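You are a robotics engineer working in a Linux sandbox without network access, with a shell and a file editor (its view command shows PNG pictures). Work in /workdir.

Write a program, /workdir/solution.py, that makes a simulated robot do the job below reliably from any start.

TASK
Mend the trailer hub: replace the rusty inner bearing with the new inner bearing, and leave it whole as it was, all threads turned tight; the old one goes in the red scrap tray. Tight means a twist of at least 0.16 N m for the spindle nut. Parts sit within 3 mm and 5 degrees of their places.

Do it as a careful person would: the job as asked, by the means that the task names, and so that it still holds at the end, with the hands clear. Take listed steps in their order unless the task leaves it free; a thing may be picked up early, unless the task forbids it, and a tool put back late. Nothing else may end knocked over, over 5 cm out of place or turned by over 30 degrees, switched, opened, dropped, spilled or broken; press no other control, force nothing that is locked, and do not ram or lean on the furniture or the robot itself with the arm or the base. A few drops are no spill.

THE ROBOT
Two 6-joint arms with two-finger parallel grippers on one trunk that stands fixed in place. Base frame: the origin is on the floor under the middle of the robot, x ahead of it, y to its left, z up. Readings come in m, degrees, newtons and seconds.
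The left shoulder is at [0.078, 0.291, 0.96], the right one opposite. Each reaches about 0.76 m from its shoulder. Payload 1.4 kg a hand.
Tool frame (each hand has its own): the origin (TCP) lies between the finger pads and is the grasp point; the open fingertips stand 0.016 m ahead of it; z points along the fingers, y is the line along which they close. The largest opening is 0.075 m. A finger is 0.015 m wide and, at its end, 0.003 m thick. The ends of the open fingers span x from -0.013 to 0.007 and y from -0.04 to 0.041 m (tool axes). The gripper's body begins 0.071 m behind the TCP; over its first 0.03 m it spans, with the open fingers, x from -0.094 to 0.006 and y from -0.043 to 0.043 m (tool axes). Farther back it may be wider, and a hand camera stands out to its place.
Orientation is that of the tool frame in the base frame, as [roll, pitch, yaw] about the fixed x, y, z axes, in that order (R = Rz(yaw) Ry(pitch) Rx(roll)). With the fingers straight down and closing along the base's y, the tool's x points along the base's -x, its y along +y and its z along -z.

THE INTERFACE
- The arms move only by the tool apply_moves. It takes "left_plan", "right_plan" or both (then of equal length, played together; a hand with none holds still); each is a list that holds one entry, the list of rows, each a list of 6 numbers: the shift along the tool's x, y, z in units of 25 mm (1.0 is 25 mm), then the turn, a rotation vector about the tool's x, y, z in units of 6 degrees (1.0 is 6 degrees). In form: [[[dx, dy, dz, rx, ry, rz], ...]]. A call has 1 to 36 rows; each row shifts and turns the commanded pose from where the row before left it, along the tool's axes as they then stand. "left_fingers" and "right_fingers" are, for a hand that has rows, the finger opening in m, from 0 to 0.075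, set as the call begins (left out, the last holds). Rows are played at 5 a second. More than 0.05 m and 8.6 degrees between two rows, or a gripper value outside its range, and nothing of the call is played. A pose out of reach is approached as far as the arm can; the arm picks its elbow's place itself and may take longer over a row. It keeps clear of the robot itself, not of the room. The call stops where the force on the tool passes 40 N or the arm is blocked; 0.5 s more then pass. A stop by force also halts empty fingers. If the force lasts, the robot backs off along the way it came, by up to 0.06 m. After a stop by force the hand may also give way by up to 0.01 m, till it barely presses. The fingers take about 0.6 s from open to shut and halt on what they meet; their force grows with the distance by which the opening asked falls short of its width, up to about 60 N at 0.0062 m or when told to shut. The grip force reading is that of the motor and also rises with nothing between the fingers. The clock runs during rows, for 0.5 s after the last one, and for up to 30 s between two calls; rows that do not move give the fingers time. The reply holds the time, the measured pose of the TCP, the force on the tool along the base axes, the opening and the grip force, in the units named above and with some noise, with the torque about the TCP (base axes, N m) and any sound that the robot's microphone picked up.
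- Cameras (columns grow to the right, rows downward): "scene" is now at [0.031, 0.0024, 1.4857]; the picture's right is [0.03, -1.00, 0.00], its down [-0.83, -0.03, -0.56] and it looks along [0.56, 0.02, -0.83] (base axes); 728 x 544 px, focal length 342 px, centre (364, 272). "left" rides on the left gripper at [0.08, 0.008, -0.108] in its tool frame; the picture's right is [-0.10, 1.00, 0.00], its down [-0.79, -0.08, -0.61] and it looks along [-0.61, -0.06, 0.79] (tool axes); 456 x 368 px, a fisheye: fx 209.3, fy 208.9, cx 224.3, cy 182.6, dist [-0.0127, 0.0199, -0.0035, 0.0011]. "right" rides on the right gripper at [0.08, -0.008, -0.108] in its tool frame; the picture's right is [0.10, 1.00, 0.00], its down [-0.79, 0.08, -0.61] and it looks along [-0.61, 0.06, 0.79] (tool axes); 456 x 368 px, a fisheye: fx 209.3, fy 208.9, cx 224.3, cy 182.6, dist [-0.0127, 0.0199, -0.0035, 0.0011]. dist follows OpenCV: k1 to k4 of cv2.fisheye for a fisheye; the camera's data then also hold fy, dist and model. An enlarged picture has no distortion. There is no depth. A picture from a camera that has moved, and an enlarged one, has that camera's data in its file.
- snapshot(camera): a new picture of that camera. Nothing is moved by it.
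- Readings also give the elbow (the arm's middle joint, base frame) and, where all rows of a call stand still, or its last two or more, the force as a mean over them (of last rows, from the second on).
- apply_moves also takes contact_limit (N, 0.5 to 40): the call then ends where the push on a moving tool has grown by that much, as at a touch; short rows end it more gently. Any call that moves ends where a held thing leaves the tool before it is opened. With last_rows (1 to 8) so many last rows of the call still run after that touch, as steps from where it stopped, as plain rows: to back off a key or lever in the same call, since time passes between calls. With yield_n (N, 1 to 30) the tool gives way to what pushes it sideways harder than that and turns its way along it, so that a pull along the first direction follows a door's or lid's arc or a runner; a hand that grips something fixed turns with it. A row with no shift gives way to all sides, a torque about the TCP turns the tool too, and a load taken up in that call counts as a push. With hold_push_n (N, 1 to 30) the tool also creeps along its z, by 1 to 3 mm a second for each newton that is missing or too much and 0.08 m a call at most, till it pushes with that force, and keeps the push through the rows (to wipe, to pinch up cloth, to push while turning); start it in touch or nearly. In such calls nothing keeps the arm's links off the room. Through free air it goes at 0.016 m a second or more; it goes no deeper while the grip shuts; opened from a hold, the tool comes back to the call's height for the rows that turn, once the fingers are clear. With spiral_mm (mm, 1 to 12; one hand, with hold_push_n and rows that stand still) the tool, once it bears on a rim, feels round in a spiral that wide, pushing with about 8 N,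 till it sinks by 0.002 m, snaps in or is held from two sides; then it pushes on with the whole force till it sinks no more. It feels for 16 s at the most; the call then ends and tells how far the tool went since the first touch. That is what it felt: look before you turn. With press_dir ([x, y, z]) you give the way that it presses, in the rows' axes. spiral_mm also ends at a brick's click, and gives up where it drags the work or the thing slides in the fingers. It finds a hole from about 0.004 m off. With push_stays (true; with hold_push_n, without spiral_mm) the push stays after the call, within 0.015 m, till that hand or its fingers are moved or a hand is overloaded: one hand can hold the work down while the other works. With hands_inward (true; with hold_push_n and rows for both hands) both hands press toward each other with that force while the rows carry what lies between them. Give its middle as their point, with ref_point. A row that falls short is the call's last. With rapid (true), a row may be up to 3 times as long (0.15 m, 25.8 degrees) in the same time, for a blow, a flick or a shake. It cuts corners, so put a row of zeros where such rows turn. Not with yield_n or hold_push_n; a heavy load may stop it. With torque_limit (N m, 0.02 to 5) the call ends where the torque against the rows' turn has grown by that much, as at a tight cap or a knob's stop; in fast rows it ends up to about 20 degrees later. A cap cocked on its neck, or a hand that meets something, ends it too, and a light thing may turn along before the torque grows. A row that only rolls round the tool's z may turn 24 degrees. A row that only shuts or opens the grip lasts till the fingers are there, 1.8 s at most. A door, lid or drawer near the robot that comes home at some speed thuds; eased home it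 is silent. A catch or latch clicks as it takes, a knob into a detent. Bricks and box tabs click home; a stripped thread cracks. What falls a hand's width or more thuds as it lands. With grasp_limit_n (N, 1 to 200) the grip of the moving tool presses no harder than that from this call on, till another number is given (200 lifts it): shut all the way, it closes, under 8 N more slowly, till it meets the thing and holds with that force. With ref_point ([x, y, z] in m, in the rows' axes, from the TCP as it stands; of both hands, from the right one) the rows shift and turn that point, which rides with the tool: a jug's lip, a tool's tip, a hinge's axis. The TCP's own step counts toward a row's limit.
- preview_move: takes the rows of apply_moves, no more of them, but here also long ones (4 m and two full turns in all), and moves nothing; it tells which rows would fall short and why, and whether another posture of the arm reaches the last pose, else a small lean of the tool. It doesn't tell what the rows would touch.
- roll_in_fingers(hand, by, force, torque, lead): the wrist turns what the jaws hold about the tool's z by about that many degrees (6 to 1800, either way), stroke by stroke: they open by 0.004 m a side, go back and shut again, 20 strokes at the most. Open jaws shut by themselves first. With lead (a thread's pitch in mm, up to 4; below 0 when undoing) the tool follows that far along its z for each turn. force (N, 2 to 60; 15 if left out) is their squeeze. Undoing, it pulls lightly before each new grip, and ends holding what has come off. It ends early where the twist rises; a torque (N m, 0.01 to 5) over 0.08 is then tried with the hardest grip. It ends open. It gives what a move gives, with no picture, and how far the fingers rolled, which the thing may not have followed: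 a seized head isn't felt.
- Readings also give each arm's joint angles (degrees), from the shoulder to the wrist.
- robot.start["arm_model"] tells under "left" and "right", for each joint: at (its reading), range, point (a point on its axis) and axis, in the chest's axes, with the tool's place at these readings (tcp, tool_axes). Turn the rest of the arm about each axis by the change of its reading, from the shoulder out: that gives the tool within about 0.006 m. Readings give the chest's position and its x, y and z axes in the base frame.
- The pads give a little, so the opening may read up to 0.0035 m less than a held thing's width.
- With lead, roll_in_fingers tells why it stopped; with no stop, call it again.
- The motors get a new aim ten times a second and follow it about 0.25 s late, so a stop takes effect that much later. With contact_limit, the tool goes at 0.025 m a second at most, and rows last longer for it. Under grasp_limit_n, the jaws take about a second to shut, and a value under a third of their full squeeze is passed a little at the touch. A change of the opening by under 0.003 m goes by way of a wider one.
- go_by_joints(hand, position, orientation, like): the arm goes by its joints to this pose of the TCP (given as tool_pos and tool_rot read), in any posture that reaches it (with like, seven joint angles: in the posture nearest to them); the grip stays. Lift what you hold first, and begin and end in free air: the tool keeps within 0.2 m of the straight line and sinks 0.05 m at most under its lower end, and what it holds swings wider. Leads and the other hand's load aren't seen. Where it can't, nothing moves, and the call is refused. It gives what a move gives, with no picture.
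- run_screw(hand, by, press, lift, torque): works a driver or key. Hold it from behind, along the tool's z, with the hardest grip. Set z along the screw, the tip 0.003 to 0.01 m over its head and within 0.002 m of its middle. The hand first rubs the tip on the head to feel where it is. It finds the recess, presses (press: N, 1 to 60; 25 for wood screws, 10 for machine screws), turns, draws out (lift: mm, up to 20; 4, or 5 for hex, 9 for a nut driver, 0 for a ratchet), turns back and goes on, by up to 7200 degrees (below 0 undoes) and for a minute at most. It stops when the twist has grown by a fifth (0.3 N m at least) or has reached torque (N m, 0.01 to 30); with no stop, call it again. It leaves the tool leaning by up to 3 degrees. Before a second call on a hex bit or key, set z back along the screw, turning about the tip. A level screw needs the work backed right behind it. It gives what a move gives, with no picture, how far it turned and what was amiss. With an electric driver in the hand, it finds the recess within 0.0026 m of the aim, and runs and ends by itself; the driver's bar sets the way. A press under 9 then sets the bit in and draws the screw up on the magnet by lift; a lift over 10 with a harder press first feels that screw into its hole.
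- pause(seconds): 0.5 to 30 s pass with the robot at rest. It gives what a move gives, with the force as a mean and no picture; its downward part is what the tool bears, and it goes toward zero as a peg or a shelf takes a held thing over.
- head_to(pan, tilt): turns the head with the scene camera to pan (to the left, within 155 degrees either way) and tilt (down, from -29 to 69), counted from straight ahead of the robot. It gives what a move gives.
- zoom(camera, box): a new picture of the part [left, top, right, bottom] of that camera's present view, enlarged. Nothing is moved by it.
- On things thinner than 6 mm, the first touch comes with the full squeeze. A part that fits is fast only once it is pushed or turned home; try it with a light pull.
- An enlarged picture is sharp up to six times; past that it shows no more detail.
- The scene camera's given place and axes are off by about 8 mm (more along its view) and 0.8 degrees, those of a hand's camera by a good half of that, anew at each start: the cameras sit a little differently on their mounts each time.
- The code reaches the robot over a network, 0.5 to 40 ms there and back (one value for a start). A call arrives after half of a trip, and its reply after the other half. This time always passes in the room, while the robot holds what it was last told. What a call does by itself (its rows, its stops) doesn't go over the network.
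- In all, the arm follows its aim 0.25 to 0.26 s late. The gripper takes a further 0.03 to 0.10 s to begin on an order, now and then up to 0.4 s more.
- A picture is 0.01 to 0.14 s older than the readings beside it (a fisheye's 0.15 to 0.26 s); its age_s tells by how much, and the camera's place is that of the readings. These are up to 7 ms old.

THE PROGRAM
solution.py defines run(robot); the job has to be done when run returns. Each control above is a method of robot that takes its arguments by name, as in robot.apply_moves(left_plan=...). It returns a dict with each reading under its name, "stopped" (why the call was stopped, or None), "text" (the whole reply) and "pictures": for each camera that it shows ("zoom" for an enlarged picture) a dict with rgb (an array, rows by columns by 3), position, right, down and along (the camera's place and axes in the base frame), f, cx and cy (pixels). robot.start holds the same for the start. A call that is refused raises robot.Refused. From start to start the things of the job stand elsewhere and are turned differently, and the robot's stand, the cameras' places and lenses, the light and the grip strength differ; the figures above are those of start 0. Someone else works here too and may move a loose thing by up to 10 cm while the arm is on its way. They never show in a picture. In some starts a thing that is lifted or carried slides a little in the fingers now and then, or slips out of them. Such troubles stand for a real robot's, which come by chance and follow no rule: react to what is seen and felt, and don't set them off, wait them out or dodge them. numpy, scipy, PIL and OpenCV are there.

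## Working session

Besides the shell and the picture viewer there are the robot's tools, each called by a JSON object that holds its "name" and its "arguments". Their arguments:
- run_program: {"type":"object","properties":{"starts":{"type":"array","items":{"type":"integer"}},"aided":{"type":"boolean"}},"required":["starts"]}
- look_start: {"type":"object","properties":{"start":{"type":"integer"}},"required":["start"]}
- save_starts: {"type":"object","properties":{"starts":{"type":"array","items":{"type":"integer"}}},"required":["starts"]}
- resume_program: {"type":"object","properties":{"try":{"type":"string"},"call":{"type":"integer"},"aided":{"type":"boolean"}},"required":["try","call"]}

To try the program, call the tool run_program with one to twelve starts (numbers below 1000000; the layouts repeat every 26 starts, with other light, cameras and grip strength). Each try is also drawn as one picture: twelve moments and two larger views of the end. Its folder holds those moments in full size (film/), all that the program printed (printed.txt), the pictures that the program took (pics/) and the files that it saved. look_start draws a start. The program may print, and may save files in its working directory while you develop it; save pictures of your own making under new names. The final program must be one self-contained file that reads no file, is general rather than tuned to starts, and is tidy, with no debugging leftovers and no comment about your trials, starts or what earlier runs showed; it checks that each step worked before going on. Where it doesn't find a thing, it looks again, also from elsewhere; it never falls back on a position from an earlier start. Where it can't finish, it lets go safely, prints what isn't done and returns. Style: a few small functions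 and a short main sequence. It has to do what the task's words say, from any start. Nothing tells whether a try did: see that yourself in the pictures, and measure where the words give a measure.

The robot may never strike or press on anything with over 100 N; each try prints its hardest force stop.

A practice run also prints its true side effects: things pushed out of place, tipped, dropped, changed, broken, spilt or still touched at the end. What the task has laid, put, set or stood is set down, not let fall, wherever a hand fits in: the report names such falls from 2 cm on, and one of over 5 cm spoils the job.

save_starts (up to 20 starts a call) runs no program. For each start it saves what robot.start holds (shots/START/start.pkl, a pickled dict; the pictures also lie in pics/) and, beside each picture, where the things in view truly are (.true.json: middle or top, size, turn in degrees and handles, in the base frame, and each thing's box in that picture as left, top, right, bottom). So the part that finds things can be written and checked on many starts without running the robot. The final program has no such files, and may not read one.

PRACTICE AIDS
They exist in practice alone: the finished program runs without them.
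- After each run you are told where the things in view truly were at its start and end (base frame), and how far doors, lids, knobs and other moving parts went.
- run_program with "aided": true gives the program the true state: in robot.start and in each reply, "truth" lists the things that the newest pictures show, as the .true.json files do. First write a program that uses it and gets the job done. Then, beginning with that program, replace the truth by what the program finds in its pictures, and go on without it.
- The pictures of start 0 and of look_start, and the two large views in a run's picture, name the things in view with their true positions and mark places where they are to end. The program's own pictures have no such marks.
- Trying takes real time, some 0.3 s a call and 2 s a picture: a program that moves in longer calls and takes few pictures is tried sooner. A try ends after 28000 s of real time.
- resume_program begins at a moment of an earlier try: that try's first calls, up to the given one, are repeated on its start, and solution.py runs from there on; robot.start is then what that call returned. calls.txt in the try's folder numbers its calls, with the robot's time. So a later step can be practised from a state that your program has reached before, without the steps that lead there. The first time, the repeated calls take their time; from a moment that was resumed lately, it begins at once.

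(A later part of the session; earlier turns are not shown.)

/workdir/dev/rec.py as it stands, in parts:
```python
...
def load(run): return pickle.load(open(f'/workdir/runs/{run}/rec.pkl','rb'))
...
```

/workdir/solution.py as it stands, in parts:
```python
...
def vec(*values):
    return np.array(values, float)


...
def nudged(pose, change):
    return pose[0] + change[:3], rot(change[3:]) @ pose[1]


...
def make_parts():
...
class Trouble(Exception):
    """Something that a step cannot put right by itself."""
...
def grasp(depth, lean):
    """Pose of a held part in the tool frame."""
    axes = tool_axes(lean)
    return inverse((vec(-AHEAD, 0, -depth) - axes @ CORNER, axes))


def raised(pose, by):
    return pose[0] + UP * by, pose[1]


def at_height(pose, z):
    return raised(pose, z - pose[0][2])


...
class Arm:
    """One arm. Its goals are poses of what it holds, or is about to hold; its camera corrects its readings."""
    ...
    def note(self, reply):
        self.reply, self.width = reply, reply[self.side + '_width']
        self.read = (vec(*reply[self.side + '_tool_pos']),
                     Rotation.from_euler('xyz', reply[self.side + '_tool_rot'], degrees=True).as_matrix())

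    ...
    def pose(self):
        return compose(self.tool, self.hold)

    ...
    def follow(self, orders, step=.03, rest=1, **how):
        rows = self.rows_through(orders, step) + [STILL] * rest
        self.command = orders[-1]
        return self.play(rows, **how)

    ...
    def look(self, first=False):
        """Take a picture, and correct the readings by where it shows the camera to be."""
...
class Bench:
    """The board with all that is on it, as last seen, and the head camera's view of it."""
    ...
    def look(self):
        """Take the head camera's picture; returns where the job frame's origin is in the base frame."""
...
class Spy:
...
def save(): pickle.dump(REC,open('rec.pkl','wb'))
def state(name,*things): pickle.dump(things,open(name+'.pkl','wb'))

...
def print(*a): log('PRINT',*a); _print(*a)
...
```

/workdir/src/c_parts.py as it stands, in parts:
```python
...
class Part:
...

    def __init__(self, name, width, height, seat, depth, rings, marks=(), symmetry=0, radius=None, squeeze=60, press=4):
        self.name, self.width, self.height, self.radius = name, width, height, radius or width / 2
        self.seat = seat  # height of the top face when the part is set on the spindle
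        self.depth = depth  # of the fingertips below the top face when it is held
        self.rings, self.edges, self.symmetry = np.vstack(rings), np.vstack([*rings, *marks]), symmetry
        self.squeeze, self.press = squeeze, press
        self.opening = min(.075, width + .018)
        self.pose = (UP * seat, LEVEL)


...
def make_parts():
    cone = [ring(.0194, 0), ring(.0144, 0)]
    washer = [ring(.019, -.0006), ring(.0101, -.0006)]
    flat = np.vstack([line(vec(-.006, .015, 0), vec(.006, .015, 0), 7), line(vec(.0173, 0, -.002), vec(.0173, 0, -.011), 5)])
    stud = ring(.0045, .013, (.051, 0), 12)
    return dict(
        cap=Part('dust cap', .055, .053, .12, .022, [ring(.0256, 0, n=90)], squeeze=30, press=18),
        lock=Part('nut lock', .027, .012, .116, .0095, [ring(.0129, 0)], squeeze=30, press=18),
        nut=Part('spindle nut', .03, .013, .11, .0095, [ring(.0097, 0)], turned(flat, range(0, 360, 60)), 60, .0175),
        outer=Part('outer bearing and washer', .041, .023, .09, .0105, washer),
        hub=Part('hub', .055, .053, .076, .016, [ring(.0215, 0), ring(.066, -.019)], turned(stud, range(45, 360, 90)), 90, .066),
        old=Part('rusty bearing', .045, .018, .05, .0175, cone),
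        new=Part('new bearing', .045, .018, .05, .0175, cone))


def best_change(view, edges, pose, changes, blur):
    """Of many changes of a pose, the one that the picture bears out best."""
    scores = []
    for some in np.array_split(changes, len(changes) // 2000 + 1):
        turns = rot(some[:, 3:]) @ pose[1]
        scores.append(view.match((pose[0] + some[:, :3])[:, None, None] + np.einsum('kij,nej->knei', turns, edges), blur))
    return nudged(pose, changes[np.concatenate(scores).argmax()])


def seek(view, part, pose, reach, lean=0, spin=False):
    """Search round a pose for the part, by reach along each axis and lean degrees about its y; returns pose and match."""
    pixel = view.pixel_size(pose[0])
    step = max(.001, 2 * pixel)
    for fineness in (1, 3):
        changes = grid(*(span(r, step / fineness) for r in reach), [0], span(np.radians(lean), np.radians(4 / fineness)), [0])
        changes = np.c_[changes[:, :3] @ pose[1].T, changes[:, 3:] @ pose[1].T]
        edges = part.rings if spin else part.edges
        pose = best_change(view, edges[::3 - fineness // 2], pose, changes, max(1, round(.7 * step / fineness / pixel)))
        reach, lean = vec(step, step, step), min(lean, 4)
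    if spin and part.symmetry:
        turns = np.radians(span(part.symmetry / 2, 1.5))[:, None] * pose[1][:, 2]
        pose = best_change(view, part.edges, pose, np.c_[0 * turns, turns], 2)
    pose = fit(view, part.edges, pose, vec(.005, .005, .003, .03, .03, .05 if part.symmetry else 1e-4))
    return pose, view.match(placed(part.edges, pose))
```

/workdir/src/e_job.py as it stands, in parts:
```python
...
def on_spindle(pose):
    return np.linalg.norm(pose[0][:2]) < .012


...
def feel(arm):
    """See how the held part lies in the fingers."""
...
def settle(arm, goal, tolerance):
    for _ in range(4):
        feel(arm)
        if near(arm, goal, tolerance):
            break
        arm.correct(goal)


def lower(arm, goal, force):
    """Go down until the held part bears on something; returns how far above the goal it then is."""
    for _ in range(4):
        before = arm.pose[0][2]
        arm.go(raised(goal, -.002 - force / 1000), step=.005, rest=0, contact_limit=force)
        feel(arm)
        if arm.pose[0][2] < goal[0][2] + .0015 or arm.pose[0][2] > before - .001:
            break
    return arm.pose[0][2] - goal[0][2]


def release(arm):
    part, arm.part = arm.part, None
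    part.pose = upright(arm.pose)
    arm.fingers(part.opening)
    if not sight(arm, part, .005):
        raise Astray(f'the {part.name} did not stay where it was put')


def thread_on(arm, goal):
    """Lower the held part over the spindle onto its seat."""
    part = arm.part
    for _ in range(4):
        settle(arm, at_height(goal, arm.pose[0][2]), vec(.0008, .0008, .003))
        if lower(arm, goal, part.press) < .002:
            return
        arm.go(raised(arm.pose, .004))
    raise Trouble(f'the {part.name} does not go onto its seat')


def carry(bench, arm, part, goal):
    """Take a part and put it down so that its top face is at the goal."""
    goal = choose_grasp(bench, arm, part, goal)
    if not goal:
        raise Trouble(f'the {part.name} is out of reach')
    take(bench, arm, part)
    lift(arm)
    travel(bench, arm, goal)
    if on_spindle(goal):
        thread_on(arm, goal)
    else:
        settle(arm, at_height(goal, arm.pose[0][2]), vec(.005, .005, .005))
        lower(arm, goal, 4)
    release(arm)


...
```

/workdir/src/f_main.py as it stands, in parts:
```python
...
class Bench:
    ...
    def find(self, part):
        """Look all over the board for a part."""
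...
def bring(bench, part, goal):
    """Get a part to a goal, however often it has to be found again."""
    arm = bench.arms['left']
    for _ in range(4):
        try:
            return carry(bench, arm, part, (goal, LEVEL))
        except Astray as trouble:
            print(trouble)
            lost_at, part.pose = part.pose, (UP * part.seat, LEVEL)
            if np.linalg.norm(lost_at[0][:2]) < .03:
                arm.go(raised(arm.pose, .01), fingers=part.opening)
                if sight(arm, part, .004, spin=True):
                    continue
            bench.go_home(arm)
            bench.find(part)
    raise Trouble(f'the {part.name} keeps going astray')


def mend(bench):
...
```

```bash
cd /workdir && cat dev/hooks.py dev/brief.sh && ls
```

```text
# ======================= dev hooks
import pickle, time as _time
np.set_printoptions(precision=1, suppress=True, linewidth=220)
_LOG=open('log.txt','a'); REC=[]; DEV=dict(t=0,truth={},c=None,n=0)
_print=print
import re as _re
def log(*a): _print(f"{DEV['t']:6.1f}",_re.sub(r'\[ +','[',_re.sub(r' +',' ',' '.join(map(str,a)))),file=_LOG,flush=True)
TRUE={'dust cap':('tall dust cap',.026),'nut lock':('red nut lock',.006),'spindle nut':('spindle nut',.0065),'outer bearing and washer':('gold thrust washer',.002),
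      'washer':('gold thrust washer',.002),'outer bearing':('small outer bearing',.0095),
      'hub':('four stud aluminum hub',.020),'rusty bearing':('rusty inner bearing',.009),'new bearing':('new inner bearing',.009)}
class Spy:
    def __init__(s,robot): s._r=robot; s.start=robot.start; s.Refused=robot.Refused; s._see(robot.start)
    def _see(s,r):
        DEV['t']=r.get('t',DEV['t'])
        for t in r.get('truth') or []:
            DEV['truth'][t['name']]=t
            if t['name']=='spindle stand': DEV['c']=vec(*t['centre'][:2],.749)
    def __getattr__(s,k):
        f=getattr(s._r,k)
        def g(**kw):
            r=f(**kw); DEV['n']+=1; s._see(r)
            if r.get('heard'): log('   HEARD',r['heard'])
            if r.get('stopped'): log('   STOP',r['stopped'][:60])
            odd={q:v for q,v in r.items() if q not in s.start and q not in('heard','truth') and 'joints allow' not in q and 'mean f' not in q}
            if odd and k=='apply_moves': log('   ODD',k,str(odd)[:300])
            if k=='preview_move' : DEV['prev']=DEV.get('prev',0)+1
            return r
        return g
def truep(name):
    n,dz=TRUE.get(name,(None,0)); t=DEV['truth'].get(n)
    return None if t is None or DEV['c'] is None else (vec(*t['centre'])-DEV['c']+UP*dz,t['yaw'],t['tilt'])
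def ps(pose): return f"{pose[0]*1000} y{heading(pose[1][:,0]):.0f} t{pose[1][:2,2]*57.3}"
_play=Arm.play
def play(s,rows,fingers=None,**kw):
    try: return _play(s,rows,fingers,**kw)
    finally:
        r=s.reply; h=s.side
        log(f"#{DEV['n']} {h[0]} {len(rows)}r",ps(s.pose),'lag',(s.read[0]-s.command[0])*1000,'F',vec(*r[h+'_wrist_force']),'Tz',r[h+'_wrist_torque'][2],'w',s.width,r[h+'_grasp_force'],kw or '')
Arm.play=play
_look=Arm.look
def look(s,*a,**k):
    p0=s.tool; ok=_look(s,*a,**k); p1=s.tool
    DEV['look']=f"look {'' if ok else 'FAILED'} {(p1[0]-p0[0])*1000} {np.degrees(rotvec(p1[1]@p0[1].T))}"
    if not ok or k: log('     ',DEV['look'])
    return ok
Arm.look=look
_seek=seek
def seek(view,part,pose,*a,**k):
    t0=_time.time(); out=_seek(view,part,pose,*a,**k); t=truep(part.name)
    log('      see',part.name[:5],'%.2f'%out[1],ps(out[0]),'' if t is None else f"| err {(out[0][0]-t[0])*1000} y{t[1]:.0f} t{t[2]}",'|',DEV.pop('look',''))
    if len(REC)<400: REC.append(dict(n=DEV['n'],data=view.data,cam=view.pose,part=part.name,guess=pose,args=a,kw=k,out=out,true=t))
    return out
def save(): pickle.dump(REC,open('rec.pkl','wb'))
def state(name,*things): pickle.dump(things,open(name+'.pkl','wb'))

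_choose=choose_grasp
def choose_grasp(bench,arm,part,goal):
    DEV['prev']=0; out=_choose(bench,arm,part,goal)
    log('=== CARRY',part.name,ps(part.pose),'->',out and ps(out),'lean %.0f'%angle(arm.hold[1][:,2],-UP),'previews',DEV['prev'],'call',DEV['n'])
    state('state_%04d'%DEV['n'],{k:p.pose for k,p in bench.parts.items()},bench.tray,{k:(a.eye,a.offset,a.skew) for k,a in bench.arms.items()})
    return out
def print(*a): log('PRINT',*a); _print(*a)
_swing=Wrench.swing
def swing(s,*a,**k):
    out=_swing(s,*a,**k)
    if s.arm.width<.04:
        r=s.arm.robot.snapshot(camera='left') if DEV['truth'] else None
        t=truep('spindle nut'); log('      nut',t and (t[0]*1000,t[1],t[2]))
    return out
Wrench.swing=swing
_run=run
def run(robot):
    try: _run(Spy(robot))
    finally: save()
#!/bin/bash
# events of a run
grep -E "CARRY|PRINT|HEARD|ODD|FAILED|STOP.*(left the|passed|blocked|torque)|NOTE" runs/$1/log.txt | cut -c1-${2:-150}
dev
pics
runs
shots
solution.py
src
start0
```

```bash
cd /workdir && ls runs | tail -8; dev/brief.sh 022_start3 | grep -v ODD | head -40; grep -n "CARRY" runs/022_start3/log.txt | cut -c1-60
```

```text
017_start6
018_start6
019_start6
020_start16
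020_start6
021_start6
022_start16
022_start3
   9.9 === CARRY dust cap [0. 0. 120.] y-15 t[0. 0.] -> [-35. 275. 53.] y19 t[0. 0.] lean 17 previews 2 call 17
  19.5  HEARD pop
  27.6 === CARRY nut lock [0. 0. 116.] y-15 t[0. 0.] -> [-130. 255. 12.] y22 t[0. 0.] lean 17 previews 2 call 45
  35.0  HEARD pop
 188.0 === CARRY spindle nut [0. 0. 110.] y-30 t[0. 0.] -> [-130. 180. 13.] y-0 t[0. 0.] lean 17 previews 2 call 147
 204.0 === CARRY outer bearing and washer [0. 0. 90.] y-15 t[0. 0.] -> [-130. 100. 23.] y-4 t[0. 0.] lean 17 previews 2 call 172
 221.6 === CARRY hub [0. 0. 76.] y-0 t[0. 0.] -> [0. 160. 53.] y0 t[0. 0.] lean 17 previews 2 call 203
 242.2 === CARRY rusty bearing [0. 0. 50.] y-15 t[0. 0.] -> [-107. -292. 22.] y-50 t[0. 0.] lean 26 previews 8 call 243
 260.4 PRINT the rusty bearing did not stay where it was put
 265.9 === CARRY rusty bearing [-109. -286. 21.9] y-50 t[0. 0.] -> [-107. -292. 22.] y-50 t[0. 0.] lean 26 previews 6 call 280
 284.2 === CARRY new bearing [-86.2 -156.9 16.9] y-38 t[0. 0.] -> [0. 0. 50.] y-16 t[0. 0.] lean 17 previews 2 call 304
 307.7 === CARRY hub [-8.8 158.1 54.6] y1 t[0.5 0. ] -> [0. 0. 76.] y0 t[0. 0.] lean 17 previews 2 call 346
 356.9 PRINT Not finished: the hub does not go onto its seat
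19:   9.9 === CARRY dust cap [0. 0. 120.] y-15 t[0. 0.] -> [
41:  27.6 === CARRY nut lock [0. 0. 116.] y-15 t[0. 0.] -> [
132: 188.0 === CARRY spindle nut [0. 0. 110.] y-30 t[0. 0.] 
151: 204.0 === CARRY outer bearing and washer [0. 0. 90.] y-
174: 221.6 === CARRY hub [0. 0. 76.] y-0 t[0. 0.] -> [0. 160
205: 242.2 === CARRY rusty bearing [0. 0. 50.] y-15 t[0. 0.]
242: 265.9 === CARRY rusty bearing [-109. -286. 21.9] y-50 t
260: 284.2 === CARRY new bearing [-86.2 -156.9 16.9] y-38 t[
296: 307.7 === CARRY hub [-8.8 158.1 54.6] y1 t[0.5 0. ] -> 
```

```bash
cd /workdir && sed -n 260,335p runs/022_start3/log.txt | grep -v ODD | cut -c1-150
```

```text
 284.2 === CARRY new bearing [-86.2 -156.9 16.9] y-38 t[0. 0.] -> [0. 0. 50.] y-16 t[0. 0.] lean 17 previews 2 call 304
 286.5 #305 l 8r [-87.2 -156.6 42.6] y-38 t[-0. 0.2] lag [0.5 -1. -0. ] F [0.9 -0.7 2.6] Tz 0.02 w 0.0629 0.0 
 286.5  see new b 0.85 [-84.4 -156.9 18.2] y-38 t[0.1 -0. ] | err [-0.4 0.1 0.2] y-29 t0 | look [-2.4 -2.9 3.1] [-0.3 -0.1 0.1]
 287.7 #308 l 2r [-85.4 -157.1 30.7] y-38 t[0. 0.1] lag [-0.6 -1.2 0.4] F [-1.7 1.5 0.7] Tz 0.02 w 0.0629 0.0 
 287.7  see new b 0.84 [-84.2 -157.2 18.3] y-38 t[0. -0.] | err [-0.2 -0.2 0.3] y-29 t0 | look [-0.2 -1.2 -0.1] [-0.1 0.1 -0.1]
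 289.0 #311 l 3r [-83.6 -157.6 18.5] y-38 t[0.3 -0.2] lag [0. -1.5 0.7] F [-2.1 0.7 1.2] Tz -0.02 w 0.0629 0.0 
 289.0  see new b 0.84 [-84.2 -157. 18.5] y-38 t[0. -0.] | err [-0.2 0. 0.5] y-29 t0 | look [-0.2 -0.2 0.1] [-0. 0.1 0. ]
 290.6 #314 l 1r [-84.3 -159.4 18.4] y-38 t[0.4 0.1] lag [-0.5 -3.2 0.5] F [0.7 -1.6 2.8] Tz 0.02 w 0.044 60.1 {'grasp_limit_n': 60}
 292.0 #315 l 4r [-84.7 -158. 26.2] y-38 t[0.5 -0.2] lag [-0.9 -1.8 -3.7] F [1.1 -0.1 -2. ] Tz -0.01 w 0.044 59.7 
 292.0  see new b 0.85 [-85.9 -157.5 25.2] y-38 t[0.7 -0.1] | err [0.1 -0.5 0.2] y-29 t1 | look [-0.4 0. -1. ] [0.1 0.1 -0.1]
 294.8 #318 l 10r [1.8 1.7 143.1] y-17 t[-0.6 -0.3] lag [0.9 -0.1 -0.6] F [-3.4 1.6 -2. ] Tz -0.02 w 0.044 59.6 
 294.8  see new b 0.79 [1.3 0.8 145.6] y-16 t[-0.9 0.5] | err [-0.7 -0.2 1.6] y-7 t1 | look [-0.4 -1. 2.4] [-0.7 -0.3 0.3]
 295.7 #321 l 1r [0.3 0.7 143. ] y-16 t[-0.4 0.4] lag [0.7 0.2 -1.8] F [-2.7 1.2 -2. ] Tz 0.05 w 0.044 60.0 
 295.7  see new b 0.79 [0.4 0.7 143.5] y-16 t[-0.5 0.5] | err [-0.6 0.7 1.5] y-7 t0 | look [0.1 0.1 0.5] [-0. -0.1 -0. ]
 296.7 #324 l 1r [-0.2 -0.1 143.5] y-16 t[-0.3 0.1] lag [0.3 -0.1 -1.5] F [-1. -0.1 -1.4] Tz -0.02 w 0.044 60.2 
 296.7  see new b 0.80 [-0.1 0.1 142.5] y-16 t[-0.1 -0. ] | err [-1.1 0.1 1.5] y-7 t0 | look [0.1 0.2 -1. ] [0.1 0.1 0.1]
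 298.3  STOP stopped in row 4 (left hand): the force on the tool changed 
 298.3 #327 l 20r [-0.6 -0.2 129.6] y-16 t[0.1 -0.1] lag [0. 0. 0.] F [4.9 -2. -1.7] Tz -0.02 w 0.044 59.5 {'contact_limit': 4}
 298.3  see new b 0.77 [-0.5 -0.2 129.1] y-16 t[0. -0.] | err [-0.5 -0.2 1.1] y-7 t0 | look [0.1 -0. -0.4] [-0.1 0. -0.1]
 300.1  STOP stopped in row 5 (left hand): the force on the tool changed 
 300.1 #330 l 18r [-0.5 0.7 112.8] y-16 t[0.1 -0. ] lag [0. 0. 0.] F [0.8 0. -1.8] Tz 0.0 w 0.044 59.7 {'contact_limit': 4}
 300.1  see new b 0.79 [-0.7 -0.1 113.3] y-16 t[0.1 -0.1] | err [-0.7 -0.1 1.3] y-7 t0 | look [-0.2 -0.8 0.5] [-0. 0.1 -0.1]
 301.3  STOP stopped in row 2 (left hand): the force on the tool changed 
 301.3 #333 l 14r [-0.4 -0.6 112.8] y-16 t[0.3 -0.1] lag [0. 0. 0.] F [5.1 -1.8 -1.1] Tz 0.04 w 0.044 59.9 {'contact_limit': 4}
 301.3  see new b 0.79 [0.3 -0.3 113.7] y-16 t[0.1 -0. ] | err [0.3 -0.3 2.7] y-7 t0 | look [0.7 0.3 0.8] [-0.1 -0.2 0.1]
 302.5 #336 l 2r [0.8 -0.6 116. ] y-16 t[-0.2 0.2] lag [0.5 -0.3 -1.7] F [-0.4 0.5 -1.8] Tz 0.0 w 0.044 59.9 
 302.5  see new b 0.78 [0. -0.5 114.9] y-16 t[0. -0.] | err [-1. 0.5 0.9] y-7 t0 | look [-0.7 0.1 -1.1] [0.1 0.2 0. ]
 306.5  STOP stopped in row 15 (left hand): the force on the tool changed
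 306.5 #339 l 15r [0. 0.6 50.5] y-16 t[0.4 -0.2] lag [0. 0. 0.] F [3.2 -0.3 1.2] Tz 0.02 w 0.044 59.7 {'contact_limit': 4}
 306.5  see new b 0.57 [-0.3 -0.3 51.1] y-16 t[0.4 -0.1] | err [-0.3 -0.3 1.1] y-7 t0 | look [-0.3 -0.9 0.7] [-0.1 0. -0.1]
 307.7 #342 l 1r [1.2 -1.7 51.6] y-17 t[0.1 -0. ] lag [1.5 -1.4 0.5] F [-1.8 1.3 0. ] Tz -0.01 w 0.0629 0.1 
 307.7  see new b 0.61 [-0.4 -0.3 51.1] y-16 t[-0.1 -0. ] | err [-0.4 -0.3 1.1] y-7 t0 | look [0.4 1.1 -0.1] [-0. -0.1 0.1]
 307.7 === CARRY hub [-8.8 158.1 54.6] y1 t[0.5 0. ] -> [0. 0. 76.] y0 t[0. 0.] lean 17 previews 2 call 346
 310.6 #347 l 11r [-7.9 158.5 90.7] y1 t[0.4 -0. ] lag [2.4 -1.1 -1.9] F [1.2 -0.2 -0.9] Tz 0.0 w 0.0728 0.0 
 310.6  see hub 0.65 [-8.3 158.6 54.4] y-1 t[0.2 0.2] | err [-0.3 0.6 1.4] y-91 t0 | look [-0.5 -2.2 0.5] [-0.7 -0.2 -0.3]
 311.8 #350 l 2r [-8.6 158.3 68.8] y-1 t[-0.1 0.2] lag [2.1 -1.5 0.5] F [-2.7 0. 0.5] Tz 0.0 w 0.0728 0.0 
 311.8  see hub 0.64 [-8.6 158.3 54.1] y-1 t[-0.1 0.2] | err [-0.6 0.3 1.1] y-91 t0 | look [-0.1 -1.2 0.6] [0. -0.1 -0.1]
 313.1 #353 l 3r [-8.8 158.5 53.9] y-1 t[-0.2 0.2] lag [1.8 -1.2 0.2] F [-0.9 -1.2 0.9] Tz -0.03 w 0.0728 0.1 
 313.1  see hub 0.62 [-8.6 158.3 53.9] y-1 t[-0.1 0.1] | err [-0.6 0.3 0.9] y-91 t0 | look [0.1 -0.9 -0.3] [0.1 -0. 0.1]
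 314.7 #356 l 1r [-8.8 157.7 53.4] y-1 t[-0.3 -0. ] lag [1.8 -1.1 0.1] F [0.6 0.3 1. ] Tz 0.0 w 0.0546 59.7 {'grasp_limit_n': 60}
 316.3 #357 l 5r [-13.3 157.4 59.1] y-1 t[1.4 0. ] lag [-2.7 -1.4 -6.2] F [-1. 0.4 -7.8] Tz 0.02 w 0.0546 59.8 
 316.3  see hub 0.53 [-13.7 157.4 58.1] y-1 t[1.6 0.1] | err [0.3 -0.6 1.1] y-90 t2 | look [-0.5 0.1 -1.4] [-0. 0.2 0.1]
 319.3 #360 l 11r [-2. 0.9 174.1] y-0 t[0.2 -0.2] lag [-4.7 -0.5 -7.1] F [3.8 -1.1 -5.3] Tz 0.0 w 0.0546 60.2 
 319.3  see hub 0.45 [-2.1 4.2 173.3] y0 t[0.3 -0.7] | err [-1.1 0.2 1.3] y-90 t1 | look [-0.1 3.2 -0.8] [0.6 0.1 0. ]
 320.3 #363 l 1r [-0. 2.7 175.7] y0 t[-0. -0.2] lag [-3.9 0.5 -5.2] F [2.9 0.4 -4.7] Tz 0.02 w 0.0546 60.3 
 320.3  see hub 0.48 [0.2 3.3 176.2] y-0 t[-0.1 -0.6] | err [-0.8 0.3 1.2] y-90 t1 | look [0.2 0.8 0.6] [0.3 -0.1 -0.2]
 321.3 #366 l 1r [-0. 1.6 175.1] y-0 t[-0.1 -0.6] lag [-4. 0.8 -5. ] F [-2.8 2. -7.1] Tz -0.02 w 0.0546 60.2 
 321.3  see hub 0.49 [-0.1 2.1 175.4] y1 t[-0.4 -0.7] | err [-1.1 0.1 1.4] y-90 t0 | look [0. 0.5 -0.1] [-0.2 0. 0.3]
 322.3 #369 l 1r [0. 0.4 173.8] y0 t[-0.1 -0.2] lag [-4. 0.4 -5.8] F [-8. 2.2 -8.9] Tz 0.0 w 0.0546 59.5 
 322.3  see hub 0.47 [-0.5 -0.1 174.4] y-0 t[-0.2 -0.2] | err [-1.5 -0.1 1.4] y-90 t0 | look [-0.5 -0.5 0.6] [0. -0. -0.1]
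 323.6  STOP stopped in row 2 (left hand): the force on the tool changed 
 323.6 #372 l 21r [-4.3 1. 169.8] y-0 t[0.9 -0.5] lag [0. 0. 0.] F [-1.4 0.5 -6.7] Tz 0.02 w 0.0546 60.1 {'contact_limit': 4}
 323.6  see hub 0.47 [-3.5 0.8 169.4] y0 t[0.8 -0.6] | err [-0.5 -0.2 1.4] y-90 t2 | look [0.8 -0.2 -0.4] [0. 0.1 0. ]
 324.8  STOP stopped in row 2 (left hand): the force on the tool changed 
 324.8 #375 l 20r [-6.6 1.6 164. ] y0 t[1.9 -0.9] lag [0. 0. 0.] F [-3.5 1.6 -7.9] Tz 0.01 w 0.0546 60.2 {'contact_limit': 4}
 324.8  see hub 0.47 [-6.6 1.5 163.7] y0 t[2.5 -0.9] | err [-0.6 -0.5 1.7] y-90 t3 | look [0.1 0. -0.1] [0. -0. 0.]
 326.0  STOP stopped in row 2 (left hand): the force on the tool changed 
 326.0 #378 l 19r [-9.3 2.1 159.4] y0 t[3.4 -1.2] lag [0. 0. 0.] F [-2.8 0.5 -7.3] Tz 0.02 w 0.0546 59.5 {'contact_limit': 4}
 326.0  see hub 0.46 [-9.2 2.5 159.5] y0 t[3.1 -1. ] | err [0.8 -0.5 1.5] y-90 t4 | look [0. 0.3 0.3] [-0.1 -0. 0.1]
 327.3  STOP stopped in row 2 (left hand): the force on the tool changed 
 327.3 #381 l 19r [-11.4 3. 154. ] y0 t[3.8 -1.2] lag [0. 0. 0.] F [-2.3 1.5 -6.8] Tz 0.01 w 0.0546 60.0 {'contact_limit': 4}
 327.3  see hub 0.47 [-9.5 3.1 153.6] y1 t[4.4 -1.2] | err [2.5 0.1 0.6] y-90 t4 | look [0.1 0.1 -0. ] [0. 0.1 0. ]
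 328.5 #384 l 2r [-8.3 2.9 157.9] y1 t[4.3 -1.1] lag [1.2 -0.2 0.3] F [-4.3 1.9 -7.5] Tz -0.01 w 0.0546 60.0 
 328.5  see hub 0.48 [-10.6 2.9 157.9] y-0 t[3.8 -1.1] | err [0.4 -0.1 0.9] y-90 t4 | look [-0.6 -0. -0.4] [0.1 -0.1 -0. ]
 329.5 #387 l 1r [-5.8 2. 156.4] y-0 t[2.1 -0.5] lag [-0.3 0.7 -1.2] F [9.1 -2.9 -5.5] Tz 0.0 w 0.0546 60.0 
 329.5  see hub 0.46 [-7. 1.7 155.4] y1 t[2.6 -0.8] | err [0. 0.7 1.4] y-90 t3 | look [-1.1 -0.2 -1.3] [0.3 0.5 -0.1]
 330.6 #390 l 1r [-3.9 0.4 155.5] y0 t[1.2 -0.5] lag [-1.4 0.4 -2.5] F [-0.6 -0.2 -6.1] Tz 0.01 w 0.0546 60.1 
 330.6  see hub 0.47 [-2.9 0.3 155.8] y-0 t[1.1 -0.1] | err [-0.9 0.3 0.8] y-90 t1 | look [0.9 -0.1 0.6] [-0.2 -0.1 0.3]
```

```bash
cd /workdir && sed -n 62,84p runs/022_start3/log.txt | grep -v ODD | cut -c1-130; sed -n 118,131p runs/022_start3/log.txt | cut -c1-130; ls runs/022_start3; grep -n -i -A12 "moving\|went" runs/022_start3/*.txt | grep -v log.txt | head -20
```

```text
  50.6 #71 l 2r [-0.3 0.3 122.5] y-90 t[0.5 -0. ] lag [0.2 0.2 -3.4] F [4.2 -0.6 0.5] Tz 0.05 w 0.0477 0.2 
  52.2 #73 l 5r [-0.1 -0. 124.3] y-60 t[-0.2 -0. ] lag [0.1 0.2 -3.6] F [4.2 -0.6 -0.5] Tz -0.01 w 0.0477 0.1 
  53.8 #75 l 5r [0.4 -1. 124.8] y-30 t[0. 0.4] lag [0.5 -0.8 -3.3] F [-1.6 0.1 0.2] Tz -0.04 w 0.0477 0.1 
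  55.5 #77 l 5r [0.3 0.6 125.4] y-1 t[-0.4 -0.1] lag [0.8 -0.1 -2.5] F [0.7 0.7 0.4] Tz -0.04 w 0.0477 0.1 
  57.1 #79 l 5r [-0.6 -0. 124.7] y30 t[0. -0.3] lag [0.2 -0.2 -2.2] F [-3. 1. -0.8] Tz 0.0 w 0.0477 0.1 
  61.1 #81 l 17r [-0.2 -1.3 125.4] y-90 t[-1.5 0.5] lag [0.3 0.4 -1.5] F [-2.6 0.6 -0.4] Tz 0.03 w 0.0477 0.1 
  62.4 #82 l 4r [-0.7 -1.1 105.4] y-90 t[-1.4 0.4] lag [-0.2 0.6 -1.5] F [0.5 0. -0.6] Tz -0.04 w 0.0477 0.2 
  64.1 #83 l 1r [-0.1 -1.6 105. ] y-91 t[-1.7 0.4] lag [0.3 0.1 -1.9] F [3.8 -0.7 1.4] Tz 0.01 w 0.0293 20.9 {'grasp_limit_n': 25}
  68.1 #84 l 17r [1.6 0.7 106.2] y30 t[-0. 0.2] lag [1.8 0.5 -1.9] F [-2.6 1.9 -1.1] Tz -0.02 w 0.0293 21.1 
  68.1  nut (array([0. , 0. , 104.5]), 30.0, 0)
  69.0 #86 l 1r [1.4 0.6 107.2] y30 t[0.2 0.2] lag [1.7 0.4 -0.9] F [-1.5 0.2 0. ] Tz 0.0 w 0.0484 0.1 
  73.0 #87 l 17r [-0.3 -2.1 105.1] y-90 t[-1.4 0.5] lag [0.2 -0.4 -1.8] F [-0.5 1.1 0.9] Tz -0.03 w 0.0484 0.1 
  74.7 #88 l 1r [0. -1.5 104.6] y-90 t[-1.5 0.5] lag [0.3 0.7 -2.2] F [0.3 -0.7 -0.6] Tz 0.02 w 0.0293 22.4 {'grasp_limit_n': 25}
  78.6 #89 l 17r [1.9 0.6 106.2] y30 t[-0.2 0. ] lag [2.1 0.3 -1.9] F [-2.8 1.7 -1.8] Tz -0.01 w 0.0293 21.9 
  78.6  nut (array([0. , 0. , 104.5]), 151.0, 0)
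  79.6 #91 l 1r [0.5 1.3 106. ] y30 t[0.1 -0.1] lag [0.8 1. -2.1] F [-1.4 1. 0.2] Tz 0.02 w 0.0484 0.0 
  83.5 #92 l 17r [-0.2 -1.6 105.4] y-90 t[-1.7 0.4] lag [0.2 0.1 -1.5] F [-4.9 1.6 -1.7] Tz 0.01 w 0.0484 0.0 
  85.3 #93 l 1r [-0. -2. 105.1] y-90 t[-1.8 0.5] lag [0.2 -0. -1.8] F [-1.2 0. 0.1] Tz -0.03 w 0.0293 21.4 {'grasp_limit_n': 25}
  89.2 #94 l 17r [2. 0.7 106.9] y30 t[-0.4 0.1] lag [2.2 0.5 -1.2] F [-0.5 1.4 -1.7] Tz -0.09 w 0.0293 21.7 
  89.2  nut (array([0. , 0. , 105.5]), -89.0, 0)
  90.1 #96 l 1r [1.1 0.5 106.6] y30 t[-0.4 0.1] lag [1.3 0.2 -1.5] F [0.1 0.7 -0.7] Tz -0.02 w 0.0484 0.0 
  94.1 #97 l 17r [-0.9 -0.9 105.7] y-91 t[-1.8 0.4] lag [-0.5 0.8 -1.2] F [-3.2 0.6 0.2] Tz -0.02 w 0.0484 0.1 
  95.8 #98 l 1r [0.3 -1.2 105.2] y-91 t[-1.6 0.3] lag [0.9 0.4 -1.9] F [1.5 -0.1 0.2] Tz 0.04 w 0.0293 21.4 {'grasp_limit_n': 25}
 168.5 #132 l 17r [-0.7 -1.7 105.1] y-90 t[-1.4 0.4] lag [-0.2 0. -1.8] F [-6.1 0.2 -0.7] Tz 0.03 w 0.0475 0.1 
 170.2 #133 l 1r [-0.1 -1.7 104.9] y-90 t[-1.8 0.4] lag [0.3 0.3 -1.9] F [4.1 -1.1 2. ] Tz 0.0 w 0.0297 23.2 {'grasp_limit_n': 25}
 174.2 #134 l 17r [2. 0.9 107. ] y30 t[-0.1 -0.1] lag [2.2 0.6 -1.1] F [-2.8 2.5 -2.4] Tz -0.02 w 0.0297 22.7 
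 174.2  nut (array([0. , 0. , 109.5]), 151.0, 0)
 175.1 #136 l 1r [0.4 1. 105.5] y30 t[0.1 -0.1] lag [0.7 0.7 -2.6] F [2. -0.9 0.5] Tz -0.02 w 0.0475 0.0 
 179.1 #137 l 17r [-0.6 -1.6 105.8] y-90 t[-1.4 0.5] lag [-0.1 0.1 -1.1] F [3.8 -1.3 0.9] Tz -0.04 w 0.0475 0.0 
 180.8 #138 l 1r [0.1 -2. 104.9] y-91 t[-1.8 0.5] lag [0.5 -0. -2.2] F [3.5 -0.6 1.2] Tz 0.0 w 0.0297 23.1 {'grasp_limit_n': 25}
 184.7 #139 l 17r [1.5 0.8 106.9] y30 t[-0.2 -0. ] lag [1.7 0.5 -1.2] F [-1.3 1.3 -0.9] Tz -0.05 w 0.0297 22.8 
 184.7  nut (array([0. , 0. , 110.5]), -89.0, 0)
 185.7 #141 l 2r [1.5 0.5 112.1] y30 t[-0. -0.] lag [1.7 0.2 -3. ] F [0.4 -0.2 -1.3] Tz -0.01 w 0.0297 23.2 
 185.7  nut (array([-1. , 0. , 115.5]), -89.0, 0)
 186.7 #143 l 2r [1.8 1. 106.2] y30 t[-0.5 -0.1] lag [2. 0.7 0.1] F [3.2 0. 4.3] Tz -0.03 w 0.0297 23.7 
 186.7  nut (array([0. , 0. , 110.5]), -89.0, 0)
 188.0 #145 l 1r [2. 1.3 106.3] y30 t[-0.4 -0.2] lag [2.2 1. 0.2] F [-0.2 -1.1 -0.6] Tz -0.02 w 0.0475 0.1 
calls.txt
film
film.png
log.txt
pics
printed.txt
rec.pkl
solution.py
state_0017.pkl
state_0045.pkl
state_0147.pkl
state_0172.pkl
state_0203.pkl
state_0243.pkl
state_0280.pkl
state_0304.pkl
state_0346.pkl
```

```bash
cd /workdir && python3 - <<'EOF'
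import re
s=open('src/e_job.py').read()
a=s.index('def lower(arm'); b=s.index('def release(arm')
s=s[:a]+'''def lower(arm, goal, push):
    """Go straight down and press the held part on, the command that far beyond it; returns whether it is at the goal."""
    order, start, way = arm.command, arm.read[0][2], arm.pose[0][2] - goal[0][2]
    depth = pushed = 0
    while pushed < push + .003 and depth < way + push:
        depth = min(depth + .01, way + push)
        arm.follow([raised(order, -depth)], step=.005, rest=0)
        pushed = depth - (start - arm.read[0][2])
    feel(arm)
    there = arm.pose[0][2] < goal[0][2] + .0025
    arm.follow([raised(order, arm.read[0][2] - start + (-.001 if there else .006))], step=.005, rest=0)
    return there


'''+s[b:]
a=s.index('def thread_on(arm'); b=s.index('def carry(bench')
s=s[:a]+'''def put_down(arm, goal):
    """Line the held part up over the goal and lower it, over the spindle if the goal is there."""
    part = arm.part
    tolerance, push = (.0008, part.push) if on_spindle(goal) else (.005, .002)
    for _ in range(4):
        settle(arm, at_height(goal, arm.pose[0][2]), vec(tolerance, tolerance, .005))
        if lower(arm, goal, push):
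            return
    raise Trouble(f'the {part.name} does not go down to its place')


'''+s[b:]
s=s.replace('''    if on_spindle(goal):
        thread_on(arm, goal)
    else:
        settle(arm, at_height(goal, arm.pose[0][2]), vec(.005, .005, .005))
        lower(arm, goal, 4)
    release(arm)''','''    put_down(arm, goal)
    release(arm)''')
open('src/e_job.py','w').write(s)
s=open('src/c_parts.py').read()
s=s.replace('squeeze=60, press=4','squeeze=60, push=.003').replace('self.squeeze, self.press = squeeze, press','self.squeeze, self.push = squeeze, push').replace('press=18','push=.012')
s=s.replace('''    return nudged(pose, changes[np.concatenate(scores).argmax()])''','''    far = ((changes / (abs(changes).max(0) + 1e-9)) ** 2).sum(1)
    return nudged(pose, changes[(np.concatenate(scores) * (1 - doubt * far)).argmax()])''').replace('def best_change(view, edges, pose, changes, blur):','def best_change(view, edges, pose, changes, blur, doubt=0):')
s=s.replace('max(1, round(.7 * step / fineness / pixel)))','max(1, round(.7 * step / fineness / pixel)), .15 * (lean > 4))')
open('src/c_parts.py','w').write(s)
s=open('src/f_main.py').read()
s=s.replace('''            bench.find(part)
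    raise''','''            bench.find(part)
            if not on_spindle((goal,)) and np.linalg.norm(part.pose[0] - goal) < .03:
                return
    raise''')
open('src/f_main.py','w').write(s)
s=open('dev/hooks.py').read()
s=s.replace("and 'mean f' not in q}","and 'mean f' not in q and 'stopped in row' not in q}")
open('dev/hooks.py','w').write(s)
EOF
cat > dev/mk.sh <<'EOF'
#!/bin/bash
# dev build (with hooks); "dev/mk.sh final" builds the real program
cd /workdir
if [ "$1" = final ]; then cat src/*.py > solution.py; else cat src/*.py dev/hooks.py $1 > solution.py; fi
python3 -m py_compile solution.py && python3 -m pyflakes solution.py 2>/dev/null | grep -v "redefinition\|imported but" ; wc -l solution.py
EOF
chmod +x dev/mk.sh; dev/mk.sh; grep -n "apply_moves\|snapshot" runs/022_start3/calls.txt | sed -n '1,3p'; sed -n 343,347p runs/022_start3/calls.txt | cut -c1-150
```

```text
1014 solution.py
1:1 2.2 s apply_moves
2:2 3.9 s apply_moves
4:4 5.2 s snapshot
343 307.7 s snapshot
344 307.8 s zoom
345 307.9 s preview_move
346 307.9 s preview_move
347 310.6 s apply_moves
```

```bash
cd /workdir && cat > dev/mkresume.py <<'EOF'
"""usage: mkresume.py state.pkl 'python body using bench, arm, parts'  -> solution.py"""
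import sys, pickle, subprocess, numpy as np
st=pickle.load(open(sys.argv[1],'rb'))
np.set_printoptions(precision=9,floatmode='maxprec')
body=''.join('        '+l+'\n' for l in sys.argv[2].split('\n'))
open('/tmp/resume_tail.py','w').write(f'''
from numpy import array
STATE={st!r}
def run(robot):
    robot=Spy(robot); r=robot.pause(seconds=.5)
    bench=Bench.__new__(Bench); bench.robot=robot; bench.parts=parts=make_parts(); bench.tray=STATE[1]; bench.arms={{}}
    for k,p in STATE[0].items(): parts[k].pose=p
    for side,(eye,offset,skew) in STATE[2].items():
        a=Arm.__new__(Arm); a.robot=robot; a.side=side; a.note(r); a.command=a.read; a.eye,a.offset,a.skew=eye,offset,skew
        a.hold,a.part=grasp(0,17),None; a.ready=side=='left'; bench.arms[side]=a
    arm=bench.arms['left']
    try:
        arm.look()
{body}
    except Trouble as t: print('Not finished:',t)
    finally: save()
''')
print(subprocess.run(['dev/mk.sh','/tmp/resume_tail.py'],capture_output=True,text=True))
EOF
python3 dev/mkresume.py runs/022_start3/state_0346.pkl "for name in ('hub', 'outer', 'nut', 'lock', 'cap'):
    bring(bench, parts[name], UP * parts[name].seat)
    if name == 'nut': tighten(bench, arm, parts[name])
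bench.go_home(arm)"
```

```text
CompletedProcess(args=['dev/mk.sh', '/tmp/resume_tail.py'], returncode=0, stdout='1056 solution.py\n', stderr='')
```

{"name": "resume_program", "arguments": {"try": "022_start3", "call": 344, "aided": true}}

```text
start 3: the program ran to its end; ended at 584 s after 281 calls; force stops 0; side effects: none; picture: runs/023_start3/film.png
truly, at the start (base frame, m): new inner bearing middle [0.456, 0.008, 0.758], turned -29.0 degrees; four stud aluminum hub middle [0.54, 0.165, 0.805], turned -90.0 degrees; tall dust cap middle [0.54, 0.165, 0.843], turned -90.0 degrees; scrap top [0.435, -0.125, 0.753], turned -90.0 degrees; red scrap tray middle [0.435, -0.125, 0.761], turned -90.0 degrees; hub job board middle [0.505, 0.165, 0.748], turned -90.0 degrees; spindle stand middle [0.54, 0.165, 0.805], turned -90.0 degrees
truly, at the end (base frame, m): four stud aluminum hub middle [0.54, 0.165, 0.805], turned -90.0 degrees; tall dust cap middle [0.54, 0.165, 0.843], turned -90.0 degrees; rusty inner bearing middle [0.433, -0.127, 0.762], turned -124.0 degrees; scrap top [0.435, -0.125, 0.753], turned -90.0 degrees; red scrap tray middle [0.435, -0.125, 0.761], turned -90.0 degrees
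```

```bash
cd /workdir; ls runs | tail -3; cat runs/023_start3/printed.txt; dev/brief.sh 023_start3
```

```text
022_start16
022_start3
023_start3
 308.8 === CARRY hub [-8.8 158.1 54.6] y1 t[0.5 0. ] -> [0. 0. 76.] y0 t[0. 0.] lean 17 previews 2 call 4
 338.4 === CARRY outer bearing and washer [-128.2 101.1 22.3] y-5 t[-0.4 0.2] -> [0. 0. 90.] y-16 t[0. 0.] lean 17 previews 2 call 49
 362.1 === CARRY spindle nut [-129.7 179.2 13.4] y-0 t[0.1 0. ] -> [0. 0. 110.] y0 t[0. 0.] lean 17 previews 2 call 89
 530.0  STOP stopped in row 5 (left hand): the torque grew by the amount 
 531.0 === CARRY nut lock [-128.2 251.5 12.9] y20 t[0. -0.1] -> [0. 0. 116.] y-16 t[0. 0.] lean 17 previews 2 call 204
 549.2  HEARD snap
 552.8 === CARRY dust cap [-35.4 272.3 51.9] y19 t[0.1 0. ] -> [0. 0. 120.] y-16 t[0. 0.] lean 17 previews 2 call 241
 576.3  HEARD snap
```

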